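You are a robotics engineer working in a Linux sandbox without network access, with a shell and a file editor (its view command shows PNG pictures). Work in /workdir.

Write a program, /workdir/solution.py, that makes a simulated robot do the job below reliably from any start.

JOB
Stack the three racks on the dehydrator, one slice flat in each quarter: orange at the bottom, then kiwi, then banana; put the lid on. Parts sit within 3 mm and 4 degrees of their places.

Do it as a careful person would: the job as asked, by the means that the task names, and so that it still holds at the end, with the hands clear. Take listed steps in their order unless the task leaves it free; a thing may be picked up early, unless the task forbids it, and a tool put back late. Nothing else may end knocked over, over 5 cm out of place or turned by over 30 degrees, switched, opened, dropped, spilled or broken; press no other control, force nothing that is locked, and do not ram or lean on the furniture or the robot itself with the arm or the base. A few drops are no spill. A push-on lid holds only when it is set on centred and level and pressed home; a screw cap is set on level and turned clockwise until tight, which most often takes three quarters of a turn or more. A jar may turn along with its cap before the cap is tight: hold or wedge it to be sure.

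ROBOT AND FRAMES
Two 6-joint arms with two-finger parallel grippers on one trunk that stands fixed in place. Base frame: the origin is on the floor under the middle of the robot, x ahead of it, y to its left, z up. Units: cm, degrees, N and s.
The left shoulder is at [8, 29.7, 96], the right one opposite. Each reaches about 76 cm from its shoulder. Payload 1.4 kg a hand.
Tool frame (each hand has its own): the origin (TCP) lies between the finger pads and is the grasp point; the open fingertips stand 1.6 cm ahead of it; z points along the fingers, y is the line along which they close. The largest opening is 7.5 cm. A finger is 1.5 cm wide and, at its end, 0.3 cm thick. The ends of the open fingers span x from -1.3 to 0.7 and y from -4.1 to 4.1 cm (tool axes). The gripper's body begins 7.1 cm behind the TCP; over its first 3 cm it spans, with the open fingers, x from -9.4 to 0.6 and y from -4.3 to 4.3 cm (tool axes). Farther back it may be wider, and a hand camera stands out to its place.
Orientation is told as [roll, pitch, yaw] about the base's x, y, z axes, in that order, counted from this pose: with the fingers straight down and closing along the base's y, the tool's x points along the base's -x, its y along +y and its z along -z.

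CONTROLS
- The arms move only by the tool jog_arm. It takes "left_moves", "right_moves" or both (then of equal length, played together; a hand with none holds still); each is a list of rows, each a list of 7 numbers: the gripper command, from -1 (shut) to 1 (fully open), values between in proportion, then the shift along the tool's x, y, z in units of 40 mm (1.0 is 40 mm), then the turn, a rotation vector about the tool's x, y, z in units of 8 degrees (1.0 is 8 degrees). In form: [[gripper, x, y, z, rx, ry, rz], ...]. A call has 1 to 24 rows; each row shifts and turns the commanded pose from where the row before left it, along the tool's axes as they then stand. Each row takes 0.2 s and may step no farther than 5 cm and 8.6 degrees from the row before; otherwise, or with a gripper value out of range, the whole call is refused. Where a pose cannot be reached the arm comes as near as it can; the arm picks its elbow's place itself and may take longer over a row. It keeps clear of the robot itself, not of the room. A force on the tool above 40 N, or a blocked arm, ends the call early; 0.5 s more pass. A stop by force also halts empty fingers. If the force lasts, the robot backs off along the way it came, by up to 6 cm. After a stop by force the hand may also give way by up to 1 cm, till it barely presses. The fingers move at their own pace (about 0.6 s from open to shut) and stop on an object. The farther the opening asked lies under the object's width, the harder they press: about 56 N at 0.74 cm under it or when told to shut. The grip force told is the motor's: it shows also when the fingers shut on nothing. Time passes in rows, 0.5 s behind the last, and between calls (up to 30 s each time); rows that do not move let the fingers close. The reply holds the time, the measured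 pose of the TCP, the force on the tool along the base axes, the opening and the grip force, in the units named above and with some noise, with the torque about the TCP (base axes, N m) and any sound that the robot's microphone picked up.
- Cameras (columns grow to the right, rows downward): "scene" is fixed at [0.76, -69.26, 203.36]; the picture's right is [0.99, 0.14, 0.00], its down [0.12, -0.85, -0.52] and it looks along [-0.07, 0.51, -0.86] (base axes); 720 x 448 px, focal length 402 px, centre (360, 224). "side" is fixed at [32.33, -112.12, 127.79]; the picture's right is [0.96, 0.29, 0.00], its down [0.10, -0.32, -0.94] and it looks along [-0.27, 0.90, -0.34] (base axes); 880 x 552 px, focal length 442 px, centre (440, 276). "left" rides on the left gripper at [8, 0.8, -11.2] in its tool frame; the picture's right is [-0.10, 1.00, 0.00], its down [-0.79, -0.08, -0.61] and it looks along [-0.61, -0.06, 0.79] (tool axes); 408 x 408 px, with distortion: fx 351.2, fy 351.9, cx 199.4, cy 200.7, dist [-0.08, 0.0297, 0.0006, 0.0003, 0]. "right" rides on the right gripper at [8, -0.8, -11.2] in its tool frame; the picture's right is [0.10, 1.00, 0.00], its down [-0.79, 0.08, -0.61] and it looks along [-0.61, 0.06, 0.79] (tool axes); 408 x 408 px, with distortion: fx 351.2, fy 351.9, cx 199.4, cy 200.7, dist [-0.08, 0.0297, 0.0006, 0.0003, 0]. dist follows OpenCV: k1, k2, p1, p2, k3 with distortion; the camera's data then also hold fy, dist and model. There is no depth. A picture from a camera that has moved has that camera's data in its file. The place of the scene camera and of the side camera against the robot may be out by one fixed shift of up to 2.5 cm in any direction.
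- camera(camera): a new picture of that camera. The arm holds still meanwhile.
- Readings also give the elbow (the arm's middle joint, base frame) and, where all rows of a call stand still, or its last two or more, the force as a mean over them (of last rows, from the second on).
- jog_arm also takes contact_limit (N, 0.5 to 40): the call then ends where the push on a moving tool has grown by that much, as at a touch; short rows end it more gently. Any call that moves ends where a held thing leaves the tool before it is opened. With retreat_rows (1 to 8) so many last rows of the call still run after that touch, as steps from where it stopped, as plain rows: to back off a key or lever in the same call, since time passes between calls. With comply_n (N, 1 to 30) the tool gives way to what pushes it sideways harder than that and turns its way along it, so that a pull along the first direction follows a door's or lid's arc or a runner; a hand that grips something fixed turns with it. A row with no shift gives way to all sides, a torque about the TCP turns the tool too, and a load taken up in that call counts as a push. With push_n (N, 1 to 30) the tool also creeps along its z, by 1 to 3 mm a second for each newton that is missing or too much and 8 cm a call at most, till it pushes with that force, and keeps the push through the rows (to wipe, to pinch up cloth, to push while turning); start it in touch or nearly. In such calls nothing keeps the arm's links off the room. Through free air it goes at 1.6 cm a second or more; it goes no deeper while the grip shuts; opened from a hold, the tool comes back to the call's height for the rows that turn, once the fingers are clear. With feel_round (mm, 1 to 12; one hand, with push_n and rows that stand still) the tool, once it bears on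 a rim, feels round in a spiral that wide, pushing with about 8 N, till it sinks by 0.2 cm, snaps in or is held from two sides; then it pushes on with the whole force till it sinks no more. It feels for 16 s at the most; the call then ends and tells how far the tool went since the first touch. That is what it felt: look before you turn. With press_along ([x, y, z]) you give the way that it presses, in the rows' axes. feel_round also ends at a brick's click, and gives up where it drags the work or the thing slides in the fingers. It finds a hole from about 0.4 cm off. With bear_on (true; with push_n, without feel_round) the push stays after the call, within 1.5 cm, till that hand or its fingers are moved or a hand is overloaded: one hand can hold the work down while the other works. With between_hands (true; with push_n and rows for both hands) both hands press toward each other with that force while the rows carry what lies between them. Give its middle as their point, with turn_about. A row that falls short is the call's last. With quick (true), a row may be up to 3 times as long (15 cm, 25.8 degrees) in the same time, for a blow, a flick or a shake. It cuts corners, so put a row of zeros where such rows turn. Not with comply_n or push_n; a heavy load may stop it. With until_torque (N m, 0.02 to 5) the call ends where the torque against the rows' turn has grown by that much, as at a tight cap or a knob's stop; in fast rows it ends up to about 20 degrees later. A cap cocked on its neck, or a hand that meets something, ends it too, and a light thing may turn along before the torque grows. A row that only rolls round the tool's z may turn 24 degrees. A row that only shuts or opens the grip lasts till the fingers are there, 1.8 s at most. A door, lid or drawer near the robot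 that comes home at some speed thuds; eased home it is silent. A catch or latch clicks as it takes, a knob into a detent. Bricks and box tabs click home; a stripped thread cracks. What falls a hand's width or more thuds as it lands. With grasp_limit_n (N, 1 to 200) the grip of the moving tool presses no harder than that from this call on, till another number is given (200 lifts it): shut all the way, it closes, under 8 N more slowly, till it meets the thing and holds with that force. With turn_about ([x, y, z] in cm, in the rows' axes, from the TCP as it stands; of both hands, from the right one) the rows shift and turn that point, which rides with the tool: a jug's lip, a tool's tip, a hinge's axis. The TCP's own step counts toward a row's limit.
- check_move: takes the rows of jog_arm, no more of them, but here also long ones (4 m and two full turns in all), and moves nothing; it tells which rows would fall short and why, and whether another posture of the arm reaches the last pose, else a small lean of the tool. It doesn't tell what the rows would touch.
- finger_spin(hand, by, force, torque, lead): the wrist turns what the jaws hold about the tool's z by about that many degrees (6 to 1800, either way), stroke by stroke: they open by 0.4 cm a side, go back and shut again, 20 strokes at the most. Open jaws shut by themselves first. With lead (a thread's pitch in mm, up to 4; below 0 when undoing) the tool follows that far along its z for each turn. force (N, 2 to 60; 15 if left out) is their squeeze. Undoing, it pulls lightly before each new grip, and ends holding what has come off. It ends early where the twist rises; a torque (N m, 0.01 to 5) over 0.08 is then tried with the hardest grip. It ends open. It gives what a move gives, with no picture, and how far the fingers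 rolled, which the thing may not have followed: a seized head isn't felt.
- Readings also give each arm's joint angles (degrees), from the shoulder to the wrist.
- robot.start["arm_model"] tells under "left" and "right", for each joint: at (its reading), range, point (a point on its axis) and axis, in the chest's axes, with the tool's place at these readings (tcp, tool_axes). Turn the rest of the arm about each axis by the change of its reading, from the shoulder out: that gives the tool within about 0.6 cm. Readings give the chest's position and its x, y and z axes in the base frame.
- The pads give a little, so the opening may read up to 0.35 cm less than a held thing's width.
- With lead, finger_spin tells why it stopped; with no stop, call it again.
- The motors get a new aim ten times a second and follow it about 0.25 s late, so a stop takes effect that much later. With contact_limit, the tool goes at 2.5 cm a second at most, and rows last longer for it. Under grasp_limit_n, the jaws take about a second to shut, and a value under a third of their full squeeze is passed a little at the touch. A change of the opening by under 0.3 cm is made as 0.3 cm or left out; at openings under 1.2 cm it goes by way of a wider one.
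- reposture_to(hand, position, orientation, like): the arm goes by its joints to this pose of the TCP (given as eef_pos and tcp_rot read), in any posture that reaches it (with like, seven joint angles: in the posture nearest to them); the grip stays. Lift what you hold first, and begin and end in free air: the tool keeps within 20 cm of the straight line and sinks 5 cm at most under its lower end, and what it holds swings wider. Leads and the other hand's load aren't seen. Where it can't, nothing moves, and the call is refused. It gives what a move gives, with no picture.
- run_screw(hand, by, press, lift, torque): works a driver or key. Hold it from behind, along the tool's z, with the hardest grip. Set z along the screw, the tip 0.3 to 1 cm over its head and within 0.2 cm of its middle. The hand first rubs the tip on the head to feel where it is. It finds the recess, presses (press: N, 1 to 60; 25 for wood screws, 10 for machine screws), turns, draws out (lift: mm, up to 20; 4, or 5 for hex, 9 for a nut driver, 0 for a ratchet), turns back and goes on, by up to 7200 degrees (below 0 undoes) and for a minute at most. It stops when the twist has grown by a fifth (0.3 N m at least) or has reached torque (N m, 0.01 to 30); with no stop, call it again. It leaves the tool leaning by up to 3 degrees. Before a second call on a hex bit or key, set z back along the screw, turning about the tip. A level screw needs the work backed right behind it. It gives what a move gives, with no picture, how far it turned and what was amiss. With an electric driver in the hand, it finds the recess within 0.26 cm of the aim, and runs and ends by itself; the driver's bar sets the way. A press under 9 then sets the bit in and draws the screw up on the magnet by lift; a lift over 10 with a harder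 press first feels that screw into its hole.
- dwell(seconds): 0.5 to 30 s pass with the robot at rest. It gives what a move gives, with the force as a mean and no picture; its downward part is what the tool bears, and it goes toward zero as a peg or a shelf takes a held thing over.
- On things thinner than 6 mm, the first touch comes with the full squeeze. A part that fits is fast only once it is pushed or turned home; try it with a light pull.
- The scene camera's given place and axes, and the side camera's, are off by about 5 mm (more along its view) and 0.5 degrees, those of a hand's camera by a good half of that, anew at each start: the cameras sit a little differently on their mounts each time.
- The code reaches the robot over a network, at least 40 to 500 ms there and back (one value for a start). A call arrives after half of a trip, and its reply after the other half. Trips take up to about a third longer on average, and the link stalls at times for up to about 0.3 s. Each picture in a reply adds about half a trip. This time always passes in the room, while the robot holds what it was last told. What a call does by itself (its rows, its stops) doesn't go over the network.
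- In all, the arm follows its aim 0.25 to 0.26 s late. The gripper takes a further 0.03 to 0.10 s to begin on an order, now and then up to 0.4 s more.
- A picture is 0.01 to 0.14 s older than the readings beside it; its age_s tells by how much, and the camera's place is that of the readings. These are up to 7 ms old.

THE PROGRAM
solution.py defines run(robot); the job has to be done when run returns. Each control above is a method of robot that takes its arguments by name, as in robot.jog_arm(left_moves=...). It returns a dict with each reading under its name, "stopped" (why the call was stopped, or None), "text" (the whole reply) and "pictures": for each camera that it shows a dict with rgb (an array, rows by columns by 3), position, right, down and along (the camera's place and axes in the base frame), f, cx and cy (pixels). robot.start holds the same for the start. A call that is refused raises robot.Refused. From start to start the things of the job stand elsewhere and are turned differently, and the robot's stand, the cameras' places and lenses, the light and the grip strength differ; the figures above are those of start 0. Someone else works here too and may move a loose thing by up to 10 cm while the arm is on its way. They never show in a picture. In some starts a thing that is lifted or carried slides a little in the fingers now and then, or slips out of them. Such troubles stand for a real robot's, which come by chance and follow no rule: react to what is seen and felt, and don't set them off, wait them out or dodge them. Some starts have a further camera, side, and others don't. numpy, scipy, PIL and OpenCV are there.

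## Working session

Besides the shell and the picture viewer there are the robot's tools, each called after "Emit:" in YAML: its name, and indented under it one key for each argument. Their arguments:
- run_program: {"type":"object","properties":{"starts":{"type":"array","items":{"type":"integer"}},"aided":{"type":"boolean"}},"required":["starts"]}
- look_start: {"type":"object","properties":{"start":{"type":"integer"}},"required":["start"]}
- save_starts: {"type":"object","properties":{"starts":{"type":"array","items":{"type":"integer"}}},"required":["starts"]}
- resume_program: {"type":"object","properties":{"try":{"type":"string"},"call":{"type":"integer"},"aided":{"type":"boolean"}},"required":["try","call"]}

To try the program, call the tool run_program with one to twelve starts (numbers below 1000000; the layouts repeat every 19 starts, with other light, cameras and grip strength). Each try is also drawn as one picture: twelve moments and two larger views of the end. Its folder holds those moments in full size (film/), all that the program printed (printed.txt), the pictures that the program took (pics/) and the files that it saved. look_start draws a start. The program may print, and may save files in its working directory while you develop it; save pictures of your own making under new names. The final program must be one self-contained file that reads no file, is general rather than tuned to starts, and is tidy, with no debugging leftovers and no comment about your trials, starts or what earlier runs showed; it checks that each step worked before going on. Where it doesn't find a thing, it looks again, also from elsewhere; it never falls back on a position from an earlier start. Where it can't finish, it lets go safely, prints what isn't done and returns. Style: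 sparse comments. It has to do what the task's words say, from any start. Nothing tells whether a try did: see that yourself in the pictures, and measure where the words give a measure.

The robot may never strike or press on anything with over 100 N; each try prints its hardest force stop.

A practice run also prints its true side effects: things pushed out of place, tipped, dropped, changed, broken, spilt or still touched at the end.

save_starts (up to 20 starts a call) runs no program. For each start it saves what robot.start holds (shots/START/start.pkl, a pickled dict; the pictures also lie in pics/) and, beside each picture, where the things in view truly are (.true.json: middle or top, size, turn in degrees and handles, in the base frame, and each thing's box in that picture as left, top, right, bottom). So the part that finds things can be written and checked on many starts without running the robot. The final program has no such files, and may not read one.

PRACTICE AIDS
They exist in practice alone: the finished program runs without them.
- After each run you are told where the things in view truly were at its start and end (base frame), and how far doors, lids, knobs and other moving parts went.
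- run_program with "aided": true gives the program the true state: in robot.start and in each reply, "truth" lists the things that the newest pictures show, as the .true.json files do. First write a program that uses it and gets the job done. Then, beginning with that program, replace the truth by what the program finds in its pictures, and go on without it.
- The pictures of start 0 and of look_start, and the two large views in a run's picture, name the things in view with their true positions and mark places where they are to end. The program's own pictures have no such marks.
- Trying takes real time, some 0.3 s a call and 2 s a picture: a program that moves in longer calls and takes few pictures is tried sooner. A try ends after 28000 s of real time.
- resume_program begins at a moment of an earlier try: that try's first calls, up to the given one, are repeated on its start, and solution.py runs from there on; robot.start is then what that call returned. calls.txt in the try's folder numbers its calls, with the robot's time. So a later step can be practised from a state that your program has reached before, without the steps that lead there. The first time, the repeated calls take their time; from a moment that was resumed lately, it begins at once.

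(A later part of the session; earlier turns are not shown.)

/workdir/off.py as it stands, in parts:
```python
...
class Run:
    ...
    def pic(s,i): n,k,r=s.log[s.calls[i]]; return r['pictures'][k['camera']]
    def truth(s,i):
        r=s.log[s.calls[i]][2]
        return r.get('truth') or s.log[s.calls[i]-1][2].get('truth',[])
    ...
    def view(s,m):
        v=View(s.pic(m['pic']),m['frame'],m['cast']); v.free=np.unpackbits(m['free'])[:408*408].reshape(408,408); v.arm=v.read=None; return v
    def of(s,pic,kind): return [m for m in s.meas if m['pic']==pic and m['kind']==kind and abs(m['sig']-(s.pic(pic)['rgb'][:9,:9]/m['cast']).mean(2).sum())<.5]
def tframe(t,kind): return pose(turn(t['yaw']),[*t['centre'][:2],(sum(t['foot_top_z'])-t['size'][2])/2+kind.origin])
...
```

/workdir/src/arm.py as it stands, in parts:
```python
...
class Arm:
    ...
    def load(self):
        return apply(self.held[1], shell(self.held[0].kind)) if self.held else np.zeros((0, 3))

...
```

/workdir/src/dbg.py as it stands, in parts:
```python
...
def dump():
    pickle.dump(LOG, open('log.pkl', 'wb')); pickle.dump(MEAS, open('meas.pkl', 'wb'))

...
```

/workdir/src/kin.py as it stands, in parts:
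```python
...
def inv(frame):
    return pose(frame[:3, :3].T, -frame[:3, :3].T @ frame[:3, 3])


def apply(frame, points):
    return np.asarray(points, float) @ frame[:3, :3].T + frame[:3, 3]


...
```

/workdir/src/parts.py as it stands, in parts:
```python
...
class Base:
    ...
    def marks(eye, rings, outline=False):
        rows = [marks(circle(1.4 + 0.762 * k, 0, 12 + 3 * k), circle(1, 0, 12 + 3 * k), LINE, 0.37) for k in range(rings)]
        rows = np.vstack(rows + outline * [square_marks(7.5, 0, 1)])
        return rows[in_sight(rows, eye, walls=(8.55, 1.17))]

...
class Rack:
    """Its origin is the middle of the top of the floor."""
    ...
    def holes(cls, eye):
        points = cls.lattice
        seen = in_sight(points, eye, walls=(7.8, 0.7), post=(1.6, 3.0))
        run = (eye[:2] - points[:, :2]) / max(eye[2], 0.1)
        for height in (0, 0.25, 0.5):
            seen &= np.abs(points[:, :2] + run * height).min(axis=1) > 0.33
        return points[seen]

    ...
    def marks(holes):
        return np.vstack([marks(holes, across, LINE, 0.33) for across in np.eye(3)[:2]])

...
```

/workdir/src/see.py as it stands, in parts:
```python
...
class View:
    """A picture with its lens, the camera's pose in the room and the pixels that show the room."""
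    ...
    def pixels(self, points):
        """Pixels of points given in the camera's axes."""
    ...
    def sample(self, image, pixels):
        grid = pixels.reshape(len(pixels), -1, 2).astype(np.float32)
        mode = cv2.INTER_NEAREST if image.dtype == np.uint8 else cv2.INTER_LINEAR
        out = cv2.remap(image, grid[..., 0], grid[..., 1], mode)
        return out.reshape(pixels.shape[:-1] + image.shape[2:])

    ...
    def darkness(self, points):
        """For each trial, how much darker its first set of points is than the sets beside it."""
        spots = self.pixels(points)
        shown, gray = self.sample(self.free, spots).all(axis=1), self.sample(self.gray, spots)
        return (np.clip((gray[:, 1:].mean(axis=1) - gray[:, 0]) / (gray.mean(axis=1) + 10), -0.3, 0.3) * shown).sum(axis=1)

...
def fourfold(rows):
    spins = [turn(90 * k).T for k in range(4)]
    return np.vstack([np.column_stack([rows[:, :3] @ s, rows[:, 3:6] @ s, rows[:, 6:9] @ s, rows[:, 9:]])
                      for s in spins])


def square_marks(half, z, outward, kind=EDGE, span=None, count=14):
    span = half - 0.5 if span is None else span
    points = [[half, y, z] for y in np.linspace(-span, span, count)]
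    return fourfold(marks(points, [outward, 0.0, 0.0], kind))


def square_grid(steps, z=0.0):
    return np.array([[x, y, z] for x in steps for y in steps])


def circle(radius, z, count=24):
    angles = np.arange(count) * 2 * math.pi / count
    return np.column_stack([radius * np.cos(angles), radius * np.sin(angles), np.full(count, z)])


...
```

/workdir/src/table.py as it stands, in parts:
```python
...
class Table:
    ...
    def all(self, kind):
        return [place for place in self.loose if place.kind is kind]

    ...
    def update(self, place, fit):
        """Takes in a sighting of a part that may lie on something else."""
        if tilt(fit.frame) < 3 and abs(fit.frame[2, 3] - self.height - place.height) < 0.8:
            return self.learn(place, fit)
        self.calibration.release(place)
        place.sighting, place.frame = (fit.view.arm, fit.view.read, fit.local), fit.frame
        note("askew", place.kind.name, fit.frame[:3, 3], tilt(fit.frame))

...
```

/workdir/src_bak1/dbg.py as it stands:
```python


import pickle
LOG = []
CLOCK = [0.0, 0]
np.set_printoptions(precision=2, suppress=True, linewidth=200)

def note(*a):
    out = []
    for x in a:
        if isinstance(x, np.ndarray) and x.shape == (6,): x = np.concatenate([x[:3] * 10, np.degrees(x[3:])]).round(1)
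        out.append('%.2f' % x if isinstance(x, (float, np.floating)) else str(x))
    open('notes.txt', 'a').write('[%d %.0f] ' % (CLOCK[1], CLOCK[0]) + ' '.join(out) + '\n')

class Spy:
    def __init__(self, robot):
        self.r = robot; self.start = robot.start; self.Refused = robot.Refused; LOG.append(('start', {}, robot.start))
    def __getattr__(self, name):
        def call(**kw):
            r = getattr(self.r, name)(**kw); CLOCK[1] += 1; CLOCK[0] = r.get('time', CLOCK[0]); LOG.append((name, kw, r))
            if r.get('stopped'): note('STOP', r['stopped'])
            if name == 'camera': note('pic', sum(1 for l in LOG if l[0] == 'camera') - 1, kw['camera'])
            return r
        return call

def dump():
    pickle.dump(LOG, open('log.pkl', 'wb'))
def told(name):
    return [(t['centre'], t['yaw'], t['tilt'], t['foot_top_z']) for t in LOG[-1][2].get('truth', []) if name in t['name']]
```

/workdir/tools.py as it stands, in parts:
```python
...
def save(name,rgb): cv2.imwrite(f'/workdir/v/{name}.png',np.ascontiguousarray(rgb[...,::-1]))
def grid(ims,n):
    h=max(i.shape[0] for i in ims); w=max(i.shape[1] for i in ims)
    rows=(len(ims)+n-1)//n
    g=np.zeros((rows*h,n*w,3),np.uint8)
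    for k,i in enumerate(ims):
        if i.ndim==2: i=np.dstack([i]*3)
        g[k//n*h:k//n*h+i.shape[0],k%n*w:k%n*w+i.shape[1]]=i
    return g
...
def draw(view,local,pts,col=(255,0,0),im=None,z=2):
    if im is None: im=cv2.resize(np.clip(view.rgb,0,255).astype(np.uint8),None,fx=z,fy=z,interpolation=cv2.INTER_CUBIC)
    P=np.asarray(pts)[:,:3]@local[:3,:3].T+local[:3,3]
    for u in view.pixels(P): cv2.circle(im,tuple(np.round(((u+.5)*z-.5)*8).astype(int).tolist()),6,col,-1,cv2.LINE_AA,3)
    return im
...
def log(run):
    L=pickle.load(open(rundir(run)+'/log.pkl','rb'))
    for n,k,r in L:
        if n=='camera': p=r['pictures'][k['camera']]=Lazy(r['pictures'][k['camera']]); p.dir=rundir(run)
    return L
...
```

```bash
cd /workdir && cat src/job.py src/dbg.py
```

```text
# ---------------------------------------------------------------- handling the parts

class Job(Table):
    SEATS = {Base: 0.87, Rack: 3.3}

    def __init__(self, robot):
        super().__init__(robot)
        self.bays = []

    # -- picking up

    def glimpse(self, part, view):
        """Whether a picture shows a part; what it shows is taken in."""
        before = part.sighting
        if isinstance(part.kind, Fruit):
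            self.notice_slices(view, part.centre, 12)
            fit = self.over_stack(part.centre) and self.sight(self.top, view)
            if fit:
                self.learn(self.top, fit)
        else:
            fit = self.sight(part, view, 11)
            if fit:
                self.update(part, fit)
        return part.sighting is not before

    def revisit(self, part, arm):
        """Looks for a part from farther off, and forgets it if it is not there."""
        for away, turned in ((22, 0), (28, 25), (20, -25)):
            self.face(arm, part.centre, away, turned=turned)
            if self.glimpse(part, arm.look()):
                return True
            if part not in self.loose:
                break
        self.forget(part)
        self.hints.append((part.kind, part.centre))
        return False

    def forget(self, part):
        self.calibration.release(part)
        self.loose = [place for place in self.loose if place is not part]

    def approach(self, arm, part, hover, opening):
        """Goes to a pose near a part and makes sure that the part is still where it was."""
        planned, arm.opening = part.frame.copy(), opening
        self.go(arm, hover)
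        if not self.glimpse(part, arm.look()):
            note("unseen", part.kind.name)
            if not self.revisit(part, arm):
                raise Trouble(f"the {part.kind.name} is gone from its place")
            arm.opening = opening
            self.go(arm, hover)
        far, angle = distance(planned, part.frame)
        if far > 1.0 or angle > 6:
            raise Trouble(f"the {part.kind.name} lies elsewhere")

    def take(self, arm, part, yaw, lean):
        kind = part.kind
        self.approach(arm, part, backed(grasp_on(kind, part.frame, yaw, lean), 6), kind.width + kind.spare)
        frame = part.likely
        goal = grasp_on(kind, frame, yaw, lean)
        self.mishaps.append(goal)
        note("seen", kind.name, twist_between(part.frame, part.seen), check(part.seen, kind))
        self.reach(arm, backed(goal, 1.8), 0.2)
        self.reach(arm, goal, 0.12, step=0.6)
        note("at grasp", twist_between(arm.tool, goal), "lag", arm.lag, "F", arm.reply[f"{arm.hand}_ft_force"])
        # Jaws that start to shut from close by meet the part gently.
        first = arm.grip(kind.width + kind.ease, Arm.UNLIMITED)
        arm.grip(kind.width - kind.bite, kind.squeeze)
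        note("grip", first, arm.gap, arm.reply[f"{arm.hand}_grasp_force"])
        held = inv(arm.tool) @ frame @ pose(turn(yaw if isinstance(kind, Fruit) else 0))
        held[1, 3] -= apply(held, kind.hold * UP)[1]
        arm.held = part, held
        if not arm.holds():
            arm.held = None
            arm.grip(max(kind.width, arm.gap) + kind.spare)
            arm.move(backed(goal, 4))
            raise Trouble(f"the fingers missed the {kind.name}")
        if not isinstance(kind, Fruit) and part.height == kind.origin and tilt(part.frame) < 3:
            self.bays.append(Place(kind, part.frame))
        self.forget(part)
        if arm.move(shifted(goal, 1.5 * UP), step=0.8):
            raise Trouble(f"the {kind.name} could not be lifted")
        self.mishaps.pop()

    def reach(self, arm, goal, within, step=1.5):
        if arm.move(goal, step=step, rest=1):
            raise Trouble(f"the {arm.hand} arm was stopped")
        arm.settle(goal, within)

    # -- putting down

    def measure_load(self, arm, view):
        """Finds how the part now sits in the fingers."""
        part, held = arm.held
        if not arm.holds():
            raise Trouble(f"the {part.kind.name} slipped out")
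        guess = arm.tool @ held
        if isinstance(part.kind, Fruit):
            fit = part.kind.measure(view, guess, arm.gap)
        else:
            fit = part.kind.measure(view, guess)
            fit = fit and fit.turned_toward(heading(guess[:3, 0]), part.kind.period)
        note("load", *((fit.share, fit.count, twist_between(guess, fit.frame)) if fit else ("none",)), check(fit.frame if fit else guess, part.kind))
        if fit and distance(guess, fit.frame)[0] < 2:
            seen = arm.mount @ fit.local
            if isinstance(part.kind, Fruit):
                # A slice's distance from the camera is less sure than its bearing.
                ray = seen[:3, 3] - arm.mount[:3, 3]
                ray /= np.linalg.norm(ray)
                seen = shifted(seen, -0.7 * ray * np.clip((seen - held)[:3, 3] @ ray, -0.35, 0.35))
                if distance(seen, held)[1] < 5:
                    seen[:3, :3] = held[:3, :3]
            arm.held = part, seen

    def put_yaw(self, arm, target):
        room, held = self.room(), inv(arm.held[1])
        yaws = range(0, 360, 5 if isinstance(target.kind, Fruit) else 90)
        worth, yaw = max((merit(room, arm, target.frame @ pose(turn(yaw)) @ held, target.opening, target.hover), yaw) for yaw in yaws)
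        if not np.isfinite(worth):
            raise Trouble(f"the {target.kind.name} cannot be put down as it is held")
        return pose(turn(yaw))

    def put(self, arm, target):
        part, spin = arm.held[0], self.put_yaw(arm, target)
        self.go(arm, shifted(target.frame @ spin @ inv(arm.held[1]), target.hover * UP))
        view = arm.look()
        self.measure_load(arm, view)
        frame = target.frame
        if isinstance(part.kind, Fruit):
            if target.support is self.top:
                view.hide_slice(part.kind, arm.tool @ arm.held[1])
                fit = self.sight(self.top, view, 11)
                note("rack", *((fit.share, fit.count, twist_between(self.top.frame, fit.frame)) if fit else ("none",)))
                if fit:
                    before = self.top.frame
                    self.learn(self.top, fit)
                    if distance(before, self.top.frame)[0] > 1:
                        raise Trouble("the dehydrator stands elsewhere")
                    frame = levelled(self.top.seen @ target.local)
            self.lay(arm, frame @ spin @ inv(arm.held[1]), target)
        else:
            self.seat(arm, frame @ spin @ inv(arm.held[1]), target)
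        return part

    def let_go(self, arm, target):
        part, held = arm.held
        part.height, part.sighting, part.in_rack = target.place().height, None, None
        part.put(pose(None, (arm.tool @ held)[:3, 3]) if isinstance(part.kind, Fruit) else arm.tool @ held)
        self.loose.append(part)
        arm.held = None
        arm.grip(target.opening)
        arm.move(shifted(arm.tool, (target.hover + 0.5) * UP), step=1.5, rest=1)

    def lay(self, arm, goal, target):
        arm.settle(shifted(goal, target.hover * UP), 0.3)
        self.reach(arm, shifted(goal, 0.7 * UP), 0.15)
        self.reach(arm, shifted(goal, 0.12 * UP), 0.1, step=0.4)
        note("at put", twist_between(arm.tool, goal), "F", arm.reply[f"{arm.hand}_ft_force"], told_near(arm.tool @ arm.held[1], target.kind))
        self.let_go(arm, target)

    def seat(self, arm, goal, target):
        self.reach(arm, shifted(goal, 1.4 * UP), 0.12)
        for limit in (6, 12, 18):
            stopped = arm.move(shifted(goal, -0.4 * UP), step=0.25, rest=1, contact_limit=limit)
            note("lower", twist_between(goal, arm.tool), arm.tool[2, 3] - goal[2, 3], "F", arm.reply[f"{arm.hand}_ft_force"])
            if not stopped or arm.tool[2, 3] < goal[2, 3] + 0.15:
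                break
        self.measure_load(arm, arm.look())
        if target.exact and not self.sits(arm.tool @ arm.held[1], target.frame):
            raise Trouble(f"the {target.kind.name} did not go down")
        self.let_go(arm, target)

    def carry(self, move):
        note("MOVE", move.part.kind.name, move.arm.hand, move.merit, "lean", move.lean, move.part.centre, "to", move.target.centre, move.target.exact)
        self.take(move.arm, move.part, move.yaw, move.lean)
        self.put(move.arm, move.target)

    def recover(self):
        """Frees the hands after a step that failed."""
        for arm in self.arms:
            if arm.held and arm.holds():
                part = arm.held[0]
                try:
                    arm.move(shifted(arm.tool, 2 * UP))
                    self.put(arm, Target(part.kind, part, np.eye(4), exact=False))
                except Trouble:
                    if arm.holds():
                        arm.move(pose(arm.tool[:3, :3], [*arm.tool[:2, 3], self.height + 1.5]), step=0.5, contact_limit=8)
            if arm.held:
                note("lost", arm.held[0].kind.name, arm.tool[:3, 3])
                self.hints.append((arm.held[0].kind, (arm.tool @ arm.held[1])[:3, 3]))
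                arm.held = None
                arm.grip(min(arm.gap + 1.5, Arm.OPEN))
            if self.room().clearance(arm, arm.tool) < 2:
                arm.move(shifted(arm.tool, 3 * UP))

    def persist(self, step, tries):
        """Repeats a step until it says that its work is done."""
        for _ in range(tries):
            try:
                if step():
                    return
            except Trouble as trouble:
                note("TROUBLE", trouble)
                self.recover()
        raise Trouble("too many tries failed")

    def account_for(self, kind, count, least):
        """Looks where parts were lost while some of a kind are missing, and everywhere if too few are left."""
        points = {tuple(np.round(point[:2] / 5)): point for lost, point in self.hints if lost is kind}
        self.hints = [hint for hint in self.hints if hint[0] is not kind]
        for point in reversed(points.values()):
            point = np.array([*point[:2], self.top.centre[2] if self.over_stack(point) else self.height + 1])
            for away, turned in ((26, 0), (32, 30), (26, -30)):
                if len(self.all(kind)) < count:
                    arm = self.nearer_arm(point)
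                    self.face(arm, point, away, turned=turned)
                    view = arm.look()
                    if isinstance(kind, Fruit):
                        self.notice_slices(view, point, 18)
                    else:
                        self.gather(kind, [view])
        self.search(kind, least)
        if len(self.all(kind)) < least:
            raise Trouble(f"no {kind.name} was found")

    # -- the racks and the lid

    def draw_closer(self, pull):
        arm, part, planned = pull.arm, pull.part, pull.part.centre.copy()
        note("PULL", part.kind.name, part.centre, (pull.end - pull.start)[:3, 3], tilt(pose(pull.start[:3, :3] @ FINGERS_DOWN)))
        self.approach(arm, part, shifted(backed(pull.start, 3), 3 * UP), CLAW)
        start, end = (shifted(tool, part.likely[:3, 3] - planned) for tool in (pull.start, pull.end))
        way = (end - start)[:3, 3] * [1, 1, 0] / apart(start[:3, 3], end[:3, 3])
        if part.kind is Rack:
            self.reach(arm, shifted(start, 2.2 * UP), 0.3)
            self.reach(arm, start, 0.3)
            arm.move(end, step=0.8, rest=1, contact_limit=20)
        else:
            press = pose(rot([0, math.radians(4), 0]), [1.9, 0, 0.3])
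            self.reach(arm, shifted(start, 0.5 * UP), 0.2)
            arm.move(start, start @ press, end @ press, step=0.5, rest=1)
        note("pulled", arm.tool[:3, 3] - start[:3, 3], arm.reply[f"{arm.hand}_ft_force"])
        self.calibration.release(part)
        part.sighting, part.frame = None, shifted(part.frame, (arm.tool - start)[:3, 3] * [0.9, 0.9, 0])
        free = shifted(arm.tool, -0.6 * way * (part.kind is Rack))
        arm.move(free, shifted(free, 3.5 * UP), step=1.5)
        self.revisit(part, arm)
        note("drawn", part.centre - planned)

    def sits(self, frame, seat):
        """Whether a part in this pose has sunk into its seat all round."""
        rim = apply(inv(seat) @ frame, circle(HALF, 0, 4))
        note("sits", rim.mean(axis=0), rim[:, 2], told_near(frame, Rack), told_near(self.stack[0].frame, Base))
        return rim[:, 2].max() < 0.45 and np.linalg.norm(rim.mean(axis=0)) < 0.7

    def check_top(self):
        fit = self.inspect(self.top, self.left)
        if not fit:
            raise Trouble(f"the {self.top.kind.name} on top cannot be seen")
        self.learn(self.top, fit)

    def add(self, kind):
        """One step toward the next rack or the lid. True once it sits on the stack."""
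        self.account_for(kind, 4 - len(self.stack) if kind is Rack else 1, 1)
        if not any(self.over_stack(part.centre, 14) for part in self.all(kind)):
            self.check_top()
        rise = self.SEATS[self.top.kind] + kind.origin - Rack.origin
        seat, planner = Target(kind, self.top, pose(None, rise * UP)), Planner(self)
        parts = sorted(self.all(kind), key=lambda part: apart(self.left.kin.foot, part.centre))
        for part in parts:
            if self.over_stack(part.centre, 14):
                if not self.revisit(part, self.left):
                    return False
                if self.sits(part.seen, self.top.seen @ seat.local):
                    self.loose = [place for place in self.loose if not self.over_stack(place.centre)]
                    self.stack.append(part)
                    return True
                parts = [part]
                break
        stops = [Target(kind, bay, pose(None, UP * (kind.origin - bay.height)), exact=False) for bay in self.bays]
        if self.tray and kind is Lid:
            play = np.maximum(self.tray.kind.half - HALF - 2, 0)
            stops += [Target(kind, self.tray, pose(None, [*share * play, kind.origin + Tray.floor]), exact=False) for share in (-1, 0, 1)]
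        if self.over_stack(parts[0].centre, 14):
            move = planner.relay(parts[0], stops, [seat]) or planner.move(parts[0], seat)
        else:
            move = best(planner.move(part, seat) for part in parts)
            if not move and kind is Lid:
                move = planner.relay(parts[0], stops, [seat])
        if move:
            self.carry(move)
            if move.target is not seat:
                self.revisit(move.part, self.nearer_arm(move.part.centre))
            return False
        pull = best(planner.pull(part) for part in parts)
        if not pull:
            raise Trouble(f"the {kind.name} is out of reach")
        self.draw_closer(pull)
        return False

    # -- the slices

    def tray_stops(self, fruit, part, planner):
        """Free spots on the tray that lie well for both arms."""
        if not self.tray:
            return []
        spans = [np.arange(-half, half, 1.0) for half in self.tray.kind.half - fruit.radius - 1.6]
        spots = np.array([[x, y, Tray.floor + fruit.origin] for x in spans[0] for y in spans[1]])
        points = apply(self.tray.frame, spots)
        cost = sum(np.maximum(np.linalg.norm((points - arm.kin.foot)[:, :2], axis=1) - easy, 0) ** 2
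                   for arm, easy in ((self.left, 45), (self.right, 56)))
        stops = []
        for index in np.argsort(cost):
            if (len(stops) < 4 and all(apart(points[index], stop.centre) > 3 for stop in stops)
                    and all(apart(points[index], other.centre) > fruit.radius + other.kind.radius + 1.5 for other in self.slices())):
                stops.append(Target(fruit, self.tray, pose(None, spots[index]), exact=False))
        return stops

    def fill(self, fruit):
        """One step toward a full top rack. True once each quarter has its slice."""
        quarters = [Target(fruit, self.top, pose(None, quarter + fruit.origin * UP)) for quarter in Rack.quarters]

        def lying_in(quarter):
            return [part for part in self.all(fruit) if np.linalg.norm(part.centre - quarter.centre) < self.tolerance]

        if all(map(lying_in, quarters)):
            self.check_top()
            note("FINAL", *[(part.centre - quarter.centre) * 10 for quarter in quarters for part in self.all(fruit) if apart(part.centre, quarter.centre) < 2])
            if all(map(lying_in, quarters)):
                return True
        self.account_for(fruit, 4, 1 + sum(bool(lying_in(quarter)) for quarter in quarters))
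        planner = Planner(self)
        empty = [quarter for quarter in quarters if not lying_in(quarter)]
        laid = [part for quarter in quarters for part in lying_in(quarter)]
        parts = [part for part in self.all(fruit) if part not in laid]
        strays = [part for part in parts if self.over_stack(part.centre)]
        if strays:
            self.tolerance += 0.04
            move = best(planner.move(part, quarter) for part in strays for quarter in empty)
        else:
            moves = [[planner.move(part, quarter) for quarter in empty] for part in parts]
            scores = np.array([[move.merit if move else -5 for move in row] for row in moves]).reshape(len(parts), len(empty))
            move = best(moves[i][j] for i, j in zip(*optimize.linear_sum_assignment(-scores)))
        if not move or move.merit < 3:
            relays = [planner.relay(part, self.tray_stops(fruit, part, planner), empty) for part in strays or parts]
            move = best([move, *(relay._replace(merit=relay.merit - 1) for relay in relays if relay)])
        move = move or best(planner.move(part, quarter) for part in laid for quarter in empty)
        if not move:
            raise Trouble(f"no {fruit.name} slice can be brought to its quarter")
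        self.carry(move)
        view = move.arm.look()
        if not self.glimpse(move.part, view):
            note("unseen after put")
            self.revisit(move.part, move.arm)
        note("laid", (move.part.centre - move.target.centre) * 10, "true", true_offset(move.part.frame, fruit))
        return False

    def do(self):
        self.survey()
        for fruit in FRUITS:
            self.persist(lambda: self.add(Rack), 10)
            self.tolerance = 0.3
            self.persist(lambda: self.fill(fruit), 20)
        self.persist(lambda: self.add(Lid), 10)


import pickle, traceback
LOG, MEAS, THINGS = [], [], []
CLOCK = [0.0, 0, 0]
np.set_printoptions(precision=2, suppress=True, linewidth=200)

def note(*a):
    out = []
    for x in a:
        if isinstance(x, np.ndarray) and x.shape == (6,): x = np.concatenate([x[:3] * 10, np.degrees(x[3:])]).round(1)
        out.append('%.2f' % x if isinstance(x, (float, np.floating)) else str(x))
    open('notes.txt', 'a').write('[%d %.0f p%d] ' % (CLOCK[1], CLOCK[0], CLOCK[2] - 1) + ' '.join(out) + '\n')

class Spy:
    def __init__(self, robot):
        self.r = robot; self.start = robot.start; self.Refused = robot.Refused; LOG.append(('start', {}, robot.start))
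    def __getattr__(self, name):
        def call(**kw):
            r = getattr(self.r, name)(**kw); CLOCK[1] += 1; CLOCK[0] = r.get('time', CLOCK[0]); kept = r
            if name == 'camera':
                p = r['pictures'][kw['camera']]; cv2.imwrite('p%d.png' % CLOCK[2], np.asarray(p['rgb'])[..., ::-1])
                kept = {**r, 'pictures': {kw['camera']: {**p, 'rgb': 'p%d.png' % CLOCK[2]}}}
            LOG.append((name, kw, kept))
            if r.get('stopped') and 'as much as was asked' not in r['stopped']: note('STOP', r['stopped'])
            sound = [l for l in r.get('text', '').split('\n') if 'sound' in l or 'hear' in l or 'microphone' in l]
            if sound: note('SOUND', *sound)
            if name == 'camera': CLOCK[2] += 1
            return r
        return call

def dump():
    pickle.dump(LOG, open('log.pkl', 'wb')); pickle.dump(MEAS, open('meas.pkl', 'wb'))

def truth_near(frame, kind):
    name = 'base' if kind is Base else 'lid' if kind is Lid else kind.name
    ts = [t for t in LOG[-1][2].get('truth', []) if name in t['name']]
    return min(ts, key=lambda t: np.linalg.norm(np.array(t['centre']) - frame[:3, 3]), default=None)

def told_near(frame, kind):
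    t = truth_near(frame, kind)
    return t and 'T%s %d t%d' % (t['centre'], t['yaw'] % 90, t['tilt'])

def check(frame, kind):
    t = truth_near(frame, kind)
    return t and 'err%s t%d' % (((frame[:3, 3] - [*t['centre'][:2], (t['foot_top_z'][0] + t['foot_top_z'][1] - t['size'][2]) / 2 + kind.origin]) * 10).round(), t['tilt'])

def true_offset(frame, kind):
    t, r = truth_near(frame, kind), truth_near(frame, Rack)
    return t and r and ((turn(-r['yaw']) @ (np.array(t['centre']) - r['centre']))[:2], t['tilt'], round(t['foot_top_z'][0] - r['foot_top_z'][0], 1))

def spy_measure(owner, kind_of):
    inner = owner.__dict__['measure']; inner = getattr(inner, '__func__', inner)
    def measure(self, view, guess, *a, **k):
        fit = inner(self, view, guess, *a, **k)
        MEAS.append(dict(kind=self.name, pic=CLOCK[2] - 1, frame=view.frame, guess=guess, free=np.packbits(view.free), cast=getattr(view, 'arm').cast, kw=k, sig=float(view.gray[:9, :9].sum()),
                         fit=fit and (fit.frame, fit.share, fit.count, getattr(fit, 'lead', None))))
        return fit
    owner.measure = measure if owner is Fruit else classmethod(measure)
for _k in (Rack, Lid, Fruit): spy_measure(_k, None)

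import io
NAMES = dict(Base=Base, Rack=Rack, Lid=Lid, Tray=Tray, Place=Place, Arm=Arm, Calibration=Calibration, Kinematics=Kinematics, Job=Job, ORANGE=ORANGE, KIWI=KIWI, BANANA=BANANA)
class Saver(pickle.Pickler):
    def persistent_id(self, o):
        if isinstance(o, Spy): return 'robot'
        return next((k for k, v in NAMES.items() if v is o), None)
class Loader(pickle.Unpickler):
    def persistent_load(self, k): return NAMES[k]
def checkpoint(job):
    shots, job.shots = job.shots, {a: [] for a in job.arms}
    Saver(open('ck%d.pkl' % CLOCK[1], 'wb')).dump(job); job.shots = shots; note('ck')
_persist = Job.persist
def persist(self, step, *a, **k):
    def both(): checkpoint(self); return step()
    return _persist(self, both, *a, **k)
Job.persist = persist
RESUME, EXP = None, None

def run(robot):
    robot = NAMES['robot'] = Spy(robot)
    try:
        job = Loader(open(RESUME, 'rb')).load() if RESUME else Job(robot)
        try:
            if EXP: EXP(job)
            elif RESUME:
                CLOCK[1] = int(RESUME.split('ck')[-1][:-4]); job.tolerance = 0.3
                for level, fruit in enumerate(FRUITS, 1):
                    if len(job.stack) == level: job.persist(lambda: job.add(Rack), 10)
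                    if len(job.stack) == level + 1: job.persist(lambda: job.fill(fruit), 20)
                job.persist(lambda: job.add(Lid), 10)
            else: job.do()
            note('DONE')
        except Trouble as t:
            note('GAVE UP', t); print('gave up', t)
        for arm in job.arms: job.park(arm)
    except Exception:
        note(traceback.format_exc()); print(traceback.format_exc()[-300:])
    finally:
        dump()
```

```bash
cd /workdir && cat off.py; echo ------; cat tools.py; echo ------; cat ck.py; echo -----; cat r1.py; echo -----; cat r2.py; echo ----; cat rep.py
```

```text
from tools import *
def note(*a): pass
G=lib('kin','see','models','parts','find','arm','room','table','plan','job'); G['note']=note; globals().update(G)
KINDS={k.name:k for k in (Rack,Lid,*FRUITS)}
class Run:
    def __init__(s,run):
        s.log=log(run); s.meas=pickle.load(open(rundir(run)+'/meas.pkl','rb'))
        s.calls=[i for i,l in enumerate(s.log) if l[0]=='camera']
    def pic(s,i): n,k,r=s.log[s.calls[i]]; return r['pictures'][k['camera']]
    def truth(s,i):
        r=s.log[s.calls[i]][2]
        return r.get('truth') or s.log[s.calls[i]-1][2].get('truth',[])
    def last(s,i): return [l for l in s.log[:s.calls[i]] if l[0]!='camera'][-1][2]
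    def view(s,m):
        v=View(s.pic(m['pic']),m['frame'],m['cast']); v.free=np.unpackbits(m['free'])[:408*408].reshape(408,408); v.arm=v.read=None; return v
    def of(s,pic,kind): return [m for m in s.meas if m['pic']==pic and m['kind']==kind and abs(m['sig']-(s.pic(pic)['rgb'][:9,:9]/m['cast']).mean(2).sum())<.5]
def tframe(t,kind): return pose(turn(t['yaw']),[*t['centre'][:2],(sum(t['foot_top_z'])-t['size'][2])/2+kind.origin])
def true_in_room(R,pic,name):
    """true frames of slices in the room frame of this picture, by way of the rack fit"""
    m=[m for m in R.of(pic,'rack') if m['fit']]
    if not m: return None,[]
    m=m[-1]; F=m['fit'][0]; T=R.truth(pic); racks=[t for t in T if 'rack' in t['name'] and t['centre'][2]>80]
    if not racks: return None,[]
    r=tframe(max(racks,key=lambda t:t['centre'][2]),Rack); d=heading(F[:3,0])-heading(r[:3,0]); r=r@pose(turn(d-wrap(d,90)))
    return R.view(m),[F@inv(r)@tframe(t,KINDS[name]) for t in T if name in t['name'] and t['centre'][2]>r[2,3]]
------
import pickle, json, numpy as np, cv2, glob, os
def load(s): return pickle.load(open(f'/workdir/shots/{s}/start.pkl','rb'))
def truth(s):
    out=[]
    for f in glob.glob(f'/workdir/shots/{s}/pics/*.true.json'):
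        for t in json.load(open(f))['things']:
            if not any(t['name']==o['name'] and t.get('centre')==o.get('centre') for o in out): out.append(t)
    return out
def save(name,rgb): cv2.imwrite(f'/workdir/v/{name}.png',np.ascontiguousarray(rgb[...,::-1]))
def grid(ims,n):
    h=max(i.shape[0] for i in ims); w=max(i.shape[1] for i in ims)
    rows=(len(ims)+n-1)//n
    g=np.zeros((rows*h,n*w,3),np.uint8)
    for k,i in enumerate(ims):
        if i.ndim==2: i=np.dstack([i]*3)
        g[k//n*h:k//n*h+i.shape[0],k%n*w:k%n*w+i.shape[1]]=i
    return g
import sys; sys.path.insert(0,'/workdir/src')
np.set_printoptions(precision=2,suppress=True,linewidth=180)
def pics(run,cam=None):
    L=pickle.load(open(glob.glob(f'/workdir/runs/{run:03d}_*')[0]+'/log.pkl','rb'))
    return [l for l in L if l['what']=='pic' and (cam is None or l['cam']==cam)]
def KD(p):
    return np.array([[p['f'],0,p['cx']],[0,p.get('fy',p['f']),p['cy']],[0,0,1.]]), np.array(p.get('dist',np.zeros(5)),float)
def campose(p):
    from kin import pose, Rotation
    return pose(Rotation.from_matrix(np.array([p['right'],p['down'],p['along']]).T).as_matrix(),p['position'])
def rectify(p,T,half,res,z=0):
    K,D=KD(p); g=np.arange(-half,half,res)+res/2
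    X,Y=np.meshgrid(g,g); P=np.stack([X,Y,np.full_like(X,z)],-1).reshape(-1,3)@T[:3,:3].T+T[:3,3]
    uv=cv2.projectPoints(P,np.zeros(3),np.zeros(3),K,D)[0].reshape(len(g),len(g),2).astype(np.float32)
    return cv2.remap(p['rgb'],uv[...,0],uv[...,1],cv2.INTER_CUBIC)
def lib(*names):
    g={}
    exec(compile(''.join(open(f'/workdir/src/{n}.py').read() for n in names),'lib','exec'),g)
    return g
def draw(view,local,pts,col=(255,0,0),im=None,z=2):
    if im is None: im=cv2.resize(np.clip(view.rgb,0,255).astype(np.uint8),None,fx=z,fy=z,interpolation=cv2.INTER_CUBIC)
    P=np.asarray(pts)[:,:3]@local[:3,:3].T+local[:3,3]
    for u in view.pixels(P): cv2.circle(im,tuple(np.round(((u+.5)*z-.5)*8).astype(int).tolist()),6,col,-1,cv2.LINE_AA,3)
    return im
def rundir(run): return glob.glob(f'/workdir/runs/{run:03d}_*' if isinstance(run,int) else '/workdir/runs/%03d_start%d'%run)[0]
class Lazy(dict):
    def __getitem__(s,k):
        v=dict.__getitem__(s,k)
        return np.ascontiguousarray(cv2.imread(s.dir+'/'+v)[...,::-1]) if k=='rgb' and isinstance(v,str) else v
def log(run):
    L=pickle.load(open(rundir(run)+'/log.pkl','rb'))
    for n,k,r in L:
        if n=='camera': p=r['pictures'][k['camera']]=Lazy(r['pictures'][k['camera']]); p.dir=rundir(run)
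    return L
def shots(run): return [r['pictures'][k['camera']] for n,k,r in log(run) if n=='camera']
def sheet(run,idx,n=4,h=320,z=1,gamma=1):
    S=shots(run); ims=[]
    for i in idx:
        im=cv2.resize((255*(S[i]['rgb'][:h]/255.)**gamma).astype(np.uint8),None,fx=z,fy=z,interpolation=cv2.INTER_CUBIC); cv2.putText(im,str(i),(5,20),0,.6,(255,0,0),2); ims.append(im)
    save('g',grid(ims,n))
------
import os,sys,pickle
sys.path.insert(0,'/workdir')
import solution as S
from solution import *
S.note=lambda *a: None
def load_ck(path):
    S.NAMES['robot']=None
    return S.Loader(open(path,'rb')).load()
-----
from off import *
import multiprocessing as mp
def evidence(view, local):
    p=Rack.pitch; sites=square_grid(np.arange(-13.5,14)*p)
    spots=view.pixels(apply(local, sites[:,None]+np.vstack([np.zeros(3),circle(p/2,0,4)])))
    logs=np.log(view.sample(view.rgb,spots)+10); shown=view.sample(view.free,spots).all(axis=1)
    d=(logs[:,1:]-logs[:,:1]).max(axis=2).min(axis=1)
    return sites,d,shown
def parts(view, local):
    cls=Rack
    shifts = square_grid(np.arange(-1, 2) * cls.pitch)
    def contrast(dark, beside):
        return view.darkness(apply(local, shifts[:, None, None] + np.stack([dark, *beside])))
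    ribs = fourfold(marks([[k * cls.pitch, 0, 0.2] for k in range(3, 12)], [0.0, 1.0, 0.0]))
    a = contrast(ribs[:, :3], [ribs[:, :3] * [1, 1, 0] + side * cls.pitch * ribs[:, 3:6] for side in (-1, 1)])
    ring = circle(1, 0, 36)
    ring[:, 2] = np.where(ring @ inv(local)[:3, 3] < 0, cls.post[1], 0)
    b = contrast(ring, [ring * [radius, radius, 1] for radius in (1.45, 1.6, 1.75, 1.9)])
    edge = square_marks(8.1, 0.6, 1, span=7, count=41)
    c = contrast(edge[:, :3] - edge[:, 3:6] / 4, [edge[:, :3] + edge[:, 3:6] / 4]) / 4
    return a,b,c
def work(run):
    R=Run(run); out=[]
    for k,m in enumerate(R.meas):
        if m['kind']!='rack' or not m['fit'] or m['pic']<0 or not any(m is x for x in R.of(m['pic'],'rack')): continue
        v=R.view(m); local=inv(v.frame)@m['fit'][0]
        out.append(dict(run=run,pic=m['pic'],view=v,local=local,guess=m['guess'],parts=parts(v,local),ev=evidence(v,local)))
        v.rgb=v.rgb.astype(np.float16); v.gray=None
    return out
if __name__=='__main__':
    runs=[(r,int(d.split('start')[1])) for r in (16,23) for d in glob.glob('runs/%03d_start*'%r)]
    D=sum(mp.Pool(8).map(work,runs),[]); print(len(D)); pickle.dump(D,open('racks.pkl','wb'))
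-----
from off import *
D=pickle.load(open('racks.pkl','rb'))
ims=[]
for d in D:
    if d['run']==(23,6) and d['pic'] in (39,62,87) or d['run']==(23,13) and d['pic'] in (24,45,70):
        v=d['view']; v.rgb=v.rgb.astype(np.float32); s,e,sh=d['ev']
        im=draw(v,d['local'],s[sh&(e>.12)],(0,255,0),z=1.5); im=draw(v,d['local'],s[sh&(e<=.12)&(e>.05)],(255,255,0),im,z=1.5); im=draw(v,d['local'],s[sh&(e<=.05)],(255,0,0),im,z=1.5); ims.append(im[:420])
save('g',grid(ims,3))
----
import sys,re,glob
run=int(sys.argv[1])
for d in sorted(glob.glob('runs/%03d_start*'%run),key=lambda d:int(d.split('start')[1])):
    if len(sys.argv)>2 and d.split('start')[1] not in sys.argv[2:]: continue
    L=open(d+'/notes.txt').read().split('\n'); out=[]
    for l in L:
        w=l.split()
        if len(w)<4: continue
        if w[3]=='MOVE': out.append(w[4][0]+w[5][0].upper()+w[8]+('' if w[-1]=='True' else 's'))
        elif w[3]=='PULL': out.append('PULL'+w[4][0])
        elif w[3]=='TROUBLE': out.append('{%s %s %s}'%(w[0][1:],w[2][:-1],' '.join(w[4:])))
        elif w[3] in('DONE','GAVE','Traceback'): out.append('<%s>'%l)
        elif w[3] in('forget','unseen','moved','askew'): out.append('(%s %s %s)'%(w[3],w[4],w[2][:-1]))
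    print(d[5:],*out)
```

```bash
cd /workdir && cat > r1.py <<'EOF'
from off import *
def all_racks(runs):
    for run in runs:
        R=Run(run)
        for k,m in enumerate(R.meas):
            if m['kind']!='rack' or not m['fit'] or m['pic']<0 or not any(m is x for x in R.of(m['pic'],'rack')): continue
            yield run,R,m
if __name__=='__main__':
    runs=[(r,int(d.split('start')[1])) for r in (16,23) for d in glob.glob('runs/%03d_start*'%r)]
    D=[]
    for run,R,m in all_racks(runs):
        p=dict(R.pic(m['pic'])); p['rgb']=R.pic(m['pic'])['rgb']
        D.append(dict(run=run,pic=m['pic'],picture=p,m=m,truth=R.truth(m['pic'])))
    print(len(D)); pickle.dump(D,open('racks.pkl','wb'))
EOF
time python r1.py 2>&1 | tail -5 | cut -c1-300; ls -la racks.pkl
```

```text
601
-rw-r--r-- 1 agent agent 314725948 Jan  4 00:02 racks.pkl
real	0m9.462s
user	0m9.035s
sys	0m0.579s
```

```bash
cd /workdir && cat > r3.py <<'EOF'
from off import *
def mkview(d):
    m=d['m']; v=View(d['picture'],m['frame'],m['cast']); v.free=np.unpackbits(m['free'])[:408*408].reshape(408,408); v.arm=v.read=None
    return v, inv(v.frame)@m['fit'][0]
def cues(view, local, n=2):
    cls=Rack; p=cls.pitch
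    shifts = square_grid(np.arange(-n, n+1) * cls.pitch)
    def contrast(dark, beside):
        return view.darkness(apply(local, shifts[:, None, None] + np.stack([dark, *beside])))
    ribs = fourfold(marks([[k * cls.pitch, 0, 0.2] for k in range(3, 12)], [0.0, 1.0, 0.0]))
    a = contrast(ribs[:, :3], [ribs[:, :3] * [1, 1, 0] + side * cls.pitch * ribs[:, 3:6] for side in (-1, 1)])
    ring = circle(1, 0, 36)
    eye=inv(local)[:3,3]
    ring[:, 2] = np.where(ring @ eye < 0, cls.post[1], 0)
    b = contrast(ring, [ring * [radius, radius, 1] for radius in (1.45, 1.6, 1.75, 1.9)])
    edge = square_marks(8.1, 0.6, 1, span=7, count=41)
    c = contrast(edge[:, :3] - edge[:, 3:6] / 4, [edge[:, :3] + edge[:, 3:6] / 4]) / 4
    sites=square_grid(np.arange(-10.5-n,11+n)*p)
    spots=view.pixels(apply(local, sites[:,None]+np.vstack([np.zeros(3),circle(p/2,0,4)])))
    logs=np.log(view.sample(view.rgb,spots)+10); shown=view.sample(view.free,spots).all(axis=1)
    e=(logs[:,1:]-logs[:,:1]).max(axis=2).min(axis=1)
    N=22+2*n
    return dict(a=a,b=b,c=c,e=e.reshape(N,N),shown=shown.reshape(N,N),eye=eye)
if __name__=='__main__':
    D=pickle.load(open('racks.pkl','rb')); out=[]
    for d in D:
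        v,local=mkview(d); c=cues(v,local); c.update(run=d['run'],pic=d['pic'],frame=d['m']['fit'][0],guess=d['m']['guess'])
        ts=[t for t in d['truth'] if 'rack' in t['name']]; F=c['frame']
        t=min(ts,key=lambda t:np.linalg.norm(tframe(t,Rack)[:3,3]-F[:3,3]),default=None)
        c['terr']=None if t is None else apply(inv(F),tframe(t,Rack)[:3,3])
        out.append(c)
    pickle.dump(out,open('cues.pkl','wb'))
EOF
time python r3.py 2>&1 | tail -5 | cut -c1-300
cat > r4.py <<'EOF'
from off import *
C=pickle.load(open('cues.pkl','rb'))
def holes_score(c):
    e,shown=c['e'],c['shown']; p=Rack.pitch
    H=Rack.holes(c['eye']); idx=np.round(H[:,:2]/p+10.5).astype(int); mask=np.zeros((22,22)); mask[tuple(idx.T)]=1
    scale=max(np.percentile(e[shown>0],75),0.03)
    ev=(np.clip(e/scale,0,0.5)-0.15)*shown
    return np.array([[ (ev[i:i+22,j:j+22]*mask).sum() for j in range(5)] for i in range(5)]).ravel(),scale
if __name__=='__main__':
  for name in 'abch':
    bad=0; marg=[]
    for c in C:
        s=holes_score(c)[0] if name=='h' else c[name]
        marg.append(s[12]-np.delete(s,12).max())
    marg=np.array(marg); print(name,(marg<0).sum(),np.percentile(marg,[1,5,25,50,75]))
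  for i,c in enumerate(C):
    h,scale=holes_score(c); s=c['a']+c['b']+c['c']
    if h.argmax()!=12 and h.max()-h[12]>1:
        k=h.argmax(); print(i,c['run'],c['pic'],'shift',k//5-2,k%5-2,'h %.1f a %.1f b %.1f c %.1f'%(h[k]-h[12],*[c[n][k]-c[n][12] for n in 'abc']),'scale %.2f'%scale,'z %.0f'%c['frame'][2,3],'terr',c['terr'])
EOF
python r4.py 2>&1 | tail -60 | cut -c1-200
```

```text
389 (23, 6) 85 shift 0 1 h 1.1 a -3.3 b 1.1 c 2.8 scale 0.92 z 82 terr [-0.66  1.42 -0.2 ]
395 (23, 6) 91 shift 0 1 h 1.1 a -3.8 b 1.3 c 2.8 scale 0.89 z 82 terr [-0.75  1.35 -0.25]
401 (23, 6) 97 shift 0 1 h 1.7 a -3.8 b 0.4 c 2.7 scale 0.87 z 82 terr [-0.68  1.37 -0.19]
407 (23, 6) 103 shift 0 1 h 1.4 a -3.7 b 1.2 c 2.8 scale 0.92 z 82 terr [-0.71  1.32 -0.18]
413 (23, 6) 109 shift 0 1 h 1.1 a -3.5 b 0.7 c 2.9 scale 0.90 z 82 terr [-0.74  1.31 -0.21]
419 (23, 6) 115 shift 0 1 h 1.3 a -3.6 b 0.3 c 2.7 scale 0.88 z 82 terr [-0.73  1.32 -0.22]
425 (23, 6) 121 shift 0 1 h 1.6 a -3.8 b 1.2 c 2.8 scale 0.94 z 82 terr [-0.73  1.32 -0.26]
431 (23, 6) 127 shift 0 1 h 1.6 a -3.8 b 0.5 c 2.9 scale 0.93 z 82 terr [-0.71  1.31 -0.21]
437 (23, 6) 133 shift 0 1 h 1.4 a -3.2 b 0.6 c 2.8 scale 0.92 z 82 terr [-0.7   1.34 -0.21]
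449 (23, 12) 33 shift 0 1 h 2.2 a -0.9 b -2.6 c -1.7 scale 0.94 z 82 terr [-0.12  0.08 -0.27]
459 (23, 12) 44 shift 0 1 h 1.5 a -0.6 b -3.4 c -2.7 scale 0.98 z 82 terr [-0.62  0.24 -0.28]
460 (23, 12) 47 shift -1 1 h 1.4 a -4.2 b -5.0 c -3.4 scale 0.99 z 83 terr [-0.38  0.18 -0.48]
461 (23, 12) 48 shift -1 1 h 1.4 a -1.9 b -5.1 c -5.4 scale 0.79 z 83 terr [-0.44  0.27 -0.43]
478 (23, 15) 48 shift 1 0 h 1.3 a -2.2 b -3.5 c -3.7 scale 0.96 z 85 terr [-0.19  1.16  0.01]
479 (23, 15) 51 shift 1 0 h 1.4 a -1.8 b -1.6 c -2.4 scale 1.09 z 85 terr [-0.19  1.15  0.18]
480 (23, 15) 52 shift 1 0 h 3.5 a -0.9 b -1.1 c -5.6 scale 1.06 z 85 terr [-0.24  1.16  0.12]
486 (23, 15) 61 shift 0 1 h 2.1 a -5.3 b -4.5 c -3.4 scale 0.65 z 74 terr [-0.12  1.27  0.01]
493 (23, 15) 69 shift 1 0 h 1.0 a -3.4 b -2.0 c -2.5 scale 1.02 z 89 terr [-0.03  1.07  0.21]
494 (23, 15) 70 shift 1 0 h 1.5 a -2.8 b -0.3 c -3.8 scale 1.05 z 89 terr [-0.04  1.05  0.25]
500 (23, 15) 79 shift 1 -1 h 2.3 a -2.5 b -3.2 c -7.1 scale 0.81 z 89 terr [-0.16  1.19  0.25]
512 (23, 13) 41 shift 1 0 h 1.5 a -2.5 b -2.0 c -0.9 scale 1.11 z 82 terr [-0.06 -0.63  0.06]
513 (23, 13) 42 shift 1 0 h 1.8 a -2.3 b -1.9 c -4.6 scale 0.83 z 82 terr [-0.06 -0.62 -0.06]
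514 (23, 13) 43 shift 1 0 h 2.1 a -4.5 b -3.8 c -5.4 scale 1.00 z 82 terr [ 0.2  -0.56 -0.1 ]
515 (23, 13) 44 shift 1 0 h 2.2 a -4.9 b -3.5 c -5.2 scale 1.00 z 82 terr [ 0.22 -0.57 -0.06]
522 (23, 13) 59 shift 1 0 h 1.1 a -2.8 b -0.9 c -1.5 scale 0.98 z 86 terr [ 0.09 -0.57 -0.1 ]
523 (23, 13) 60 shift 1 0 h 4.6 a -2.5 b -1.1 c -4.7 scale 0.69 z 86 terr [ 0.2  -0.52 -0.16]
527 (23, 13) 64 shift -1 0 h 1.1 a -2.3 b -2.1 c -1.0 scale 0.64 z 91 terr [ 0.17 -0.61 -0.2 ]
533 (23, 13) 72 shift 1 0 h 1.4 a -2.7 b -2.0 c -2.6 scale 0.95 z 89 terr [ 0.13 -0.58 -0.18]
536 (23, 13) 77 shift 1 0 h 1.6 a -3.2 b -2.5 c -2.8 scale 1.05 z 89 terr [ 0.18 -0.58 -0.11]
537 (23, 13) 78 shift 1 0 h 3.2 a -3.1 b -2.5 c -3.9 scale 0.96 z 89 terr [ 0.18 -0.6  -0.14]
540 (23, 4) 14 shift -1 0 h 8.5 a -7.6 b -2.8 c -9.4 scale 0.10 z 74 terr [-0.63 -0.1   0.21]
548 (23, 4) 36 shift 1 0 h 1.3 a -2.6 b -2.9 c -3.1 scale 0.95 z 83 terr [-0.42  0.27 -0.32]
563 (23, 4) 57 shift 1 1 h 1.7 a -5.4 b -3.0 c -6.0 scale 0.96 z 86 terr [-0.29 -0.49 -0.34]
564 (23, 4) 58 shift 1 1 h 4.0 a -4.8 b -0.8 c -8.1 scale 0.89 z 86 terr [-0.32 -0.49 -0.37]
567 (23, 4) 64 shift -1 1 h 14.1 a -6.4 b -8.2 c -8.8 scale 0.43 z 86 terr [-0.27 -0.56 -0.3 ]
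568 (23, 4) 65 shift 0 1 h 1.2 a -3.2 b -2.8 c -5.9 scale 0.70 z 86 terr [-0.31 -0.41 -0.22]
569 (23, 4) 66 shift -1 1 h 13.4 a -5.9 b -8.1 c -9.1 scale 0.43 z 86 terr [-0.29 -0.57 -0.29]
571 (23, 4) 68 shift -1 1 h 13.6 a -6.2 b -8.3 c -8.9 scale 0.41 z 86 terr [-0.33 -0.56 -0.3 ]
573 (23, 4) 70 shift -1 1 h 13.1 a -6.5 b -8.3 c -8.9 scale 0.42 z 86 terr [-0.34 -0.56 -0.31]
574 (23, 4) 71 shift 0 1 h 1.0 a -3.2 b -3.2 c -6.0 scale 0.69 z 86 terr [-0.34 -0.39 -0.23]
575 (23, 4) 72 shift -1 1 h 13.5 a -6.2 b -8.4 c -8.9 scale 0.42 z 86 terr [-0.34 -0.56 -0.3 ]
577 (23, 4) 74 shift -1 1 h 12.9 a -5.9 b -8.4 c -8.7 scale 0.41 z 86 terr [-0.35 -0.55 -0.3 ]
578 (23, 4) 75 shift 0 1 h 1.8 a -3.2 b -2.9 c -6.1 scale 0.66 z 86 terr [-0.35 -0.4  -0.24]
579 (23, 4) 76 shift -1 1 h 13.0 a -6.2 b -8.2 c -8.9 scale 0.42 z 86 terr [-0.38 -0.56 -0.33]
580 (23, 4) 77 shift 0 1 h 1.0 a -3.3 b -2.6 c -6.2 scale 0.68 z 86 terr [-0.37 -0.38 -0.23]
581 (23, 4) 78 shift -1 1 h 13.9 a -6.2 b -8.2 c -9.0 scale 0.41 z 86 terr [-0.39 -0.56 -0.32]
583 (23, 4) 80 shift -1 1 h 14.2 a -6.0 b -8.1 c -9.0 scale 0.42 z 86 terr [-0.42 -0.62 -0.34]
585 (23, 4) 82 shift -1 1 h 14.6 a -6.3 b -8.0 c -8.6 scale 0.41 z 86 terr [-0.39 -0.55 -0.31]
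586 (23, 4) 83 shift 0 1 h 1.7 a -3.2 b -2.7 c -6.0 scale 0.66 z 86 terr [-0.37 -0.37 -0.24]
587 (23, 4) 84 shift -1 1 h 13.9 a -6.6 b -7.9 c -9.0 scale 0.43 z 86 terr [-0.42 -0.57 -0.31]
589 (23, 4) 86 shift -1 1 h 13.8 a -6.3 b -8.2 c -8.7 scale 0.42 z 86 terr [-0.42 -0.54 -0.3 ]
590 (23, 4) 87 shift 0 1 h 1.2 a -3.3 b -3.0 c -6.1 scale 0.69 z 86 terr [-0.43 -0.38 -0.23]
591 (23, 4) 88 shift -1 1 h 13.2 a -6.2 b -8.3 c -8.9 scale 0.41 z 86 terr [-0.44 -0.56 -0.31]
593 (23, 4) 90 shift -1 1 h 13.1 a -6.2 b -8.2 c -8.8 scale 0.41 z 86 terr [-0.45 -0.53 -0.3 ]
594 (23, 4) 91 shift 0 1 h 1.2 a -3.1 b -3.2 c -6.0 scale 0.69 z 86 terr [-0.45 -0.37 -0.21]
595 (23, 4) 92 shift -1 1 h 13.5 a -6.2 b -8.0 c -8.9 scale 0.42 z 86 terr [-0.46 -0.53 -0.31]
597 (23, 4) 94 shift -1 1 h 14.4 a -6.3 b -8.2 c -8.8 scale 0.41 z 86 terr [-0.5  -0.53 -0.33]
598 (23, 4) 95 shift 0 1 h 1.2 a -3.4 b -3.0 c -5.9 scale 0.71 z 86 terr [-0.45 -0.38 -0.25]
599 (23, 4) 96 shift -1 1 h 12.9 a -6.3 b -8.3 c -8.7 scale 0.42 z 86 terr [-0.48 -0.56 -0.35]
600 (23, 4) 97 shift 0 1 h 1.0 a -3.3 b -3.0 c -6.1 scale 0.69 z 86 terr [-0.48 -0.35 -0.26]
real	0m3.947s
user	0m3.881s
sys	0m0.272s
```

```bash
cd /workdir && python r4.py 2>&1 | head -4; cat > r5.py <<'EOF'
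from r3 import *
import sys
D=pickle.load(open('racks.pkl','rb'))
ims=[]
for i in map(int,sys.argv[1:]):
    d=D[i]; v,local=mkview(d); eye=inv(local)[:3,3]
    im=draw(v,local,Rack.holes(eye),(0,255,0),z=2)
    im=draw(v,local,square_marks(8.1,0.6,1,span=7,count=21),(255,0,0),im)
    im=draw(v,local,circle(1.3,2.65),(255,0,255),im)
    im=draw(v,local,square_marks(8.6,3.6,1,span=8,count=21),(0,0,255),im)
    cv2.putText(im,'%s %d'%(d['run'],d['pic']),(5,20),0,.6,(255,0,0),2); ims.append(im[:620])
save('g',grid(ims,2))
EOF
python - <<'EOF' 2>&1 | tail -20 | cut -c1-200
import pickle,numpy as np
C=pickle.load(open('/workdir/cues.pkl','rb'))
print([(i,c['pic']) for i,c in enumerate(C) if c['run']==(23,6) and c['pic']<90])
EOF
python r5.py 389 567 2>&1 | tail -3
```

```text
a 42 [-2.14 -0.35  1.04  1.9   3.36]
b 29 [-1.2   0.01  1.1   1.91  2.63]
c 36 [-2.77 -0.08  0.95  1.65  2.65]
h 201 [-13.8   -2.97  -0.6    1.47   4.56]
[(361, 25), (362, 26), (363, 27), (364, 28), (365, 30), (366, 39), (367, 40), (368, 45), (369, 51), (370, 54), (371, 56), (372, 57), (373, 58), (374, 62), (375, 65), (376, 68), (377, 71), (378, 74), (
```

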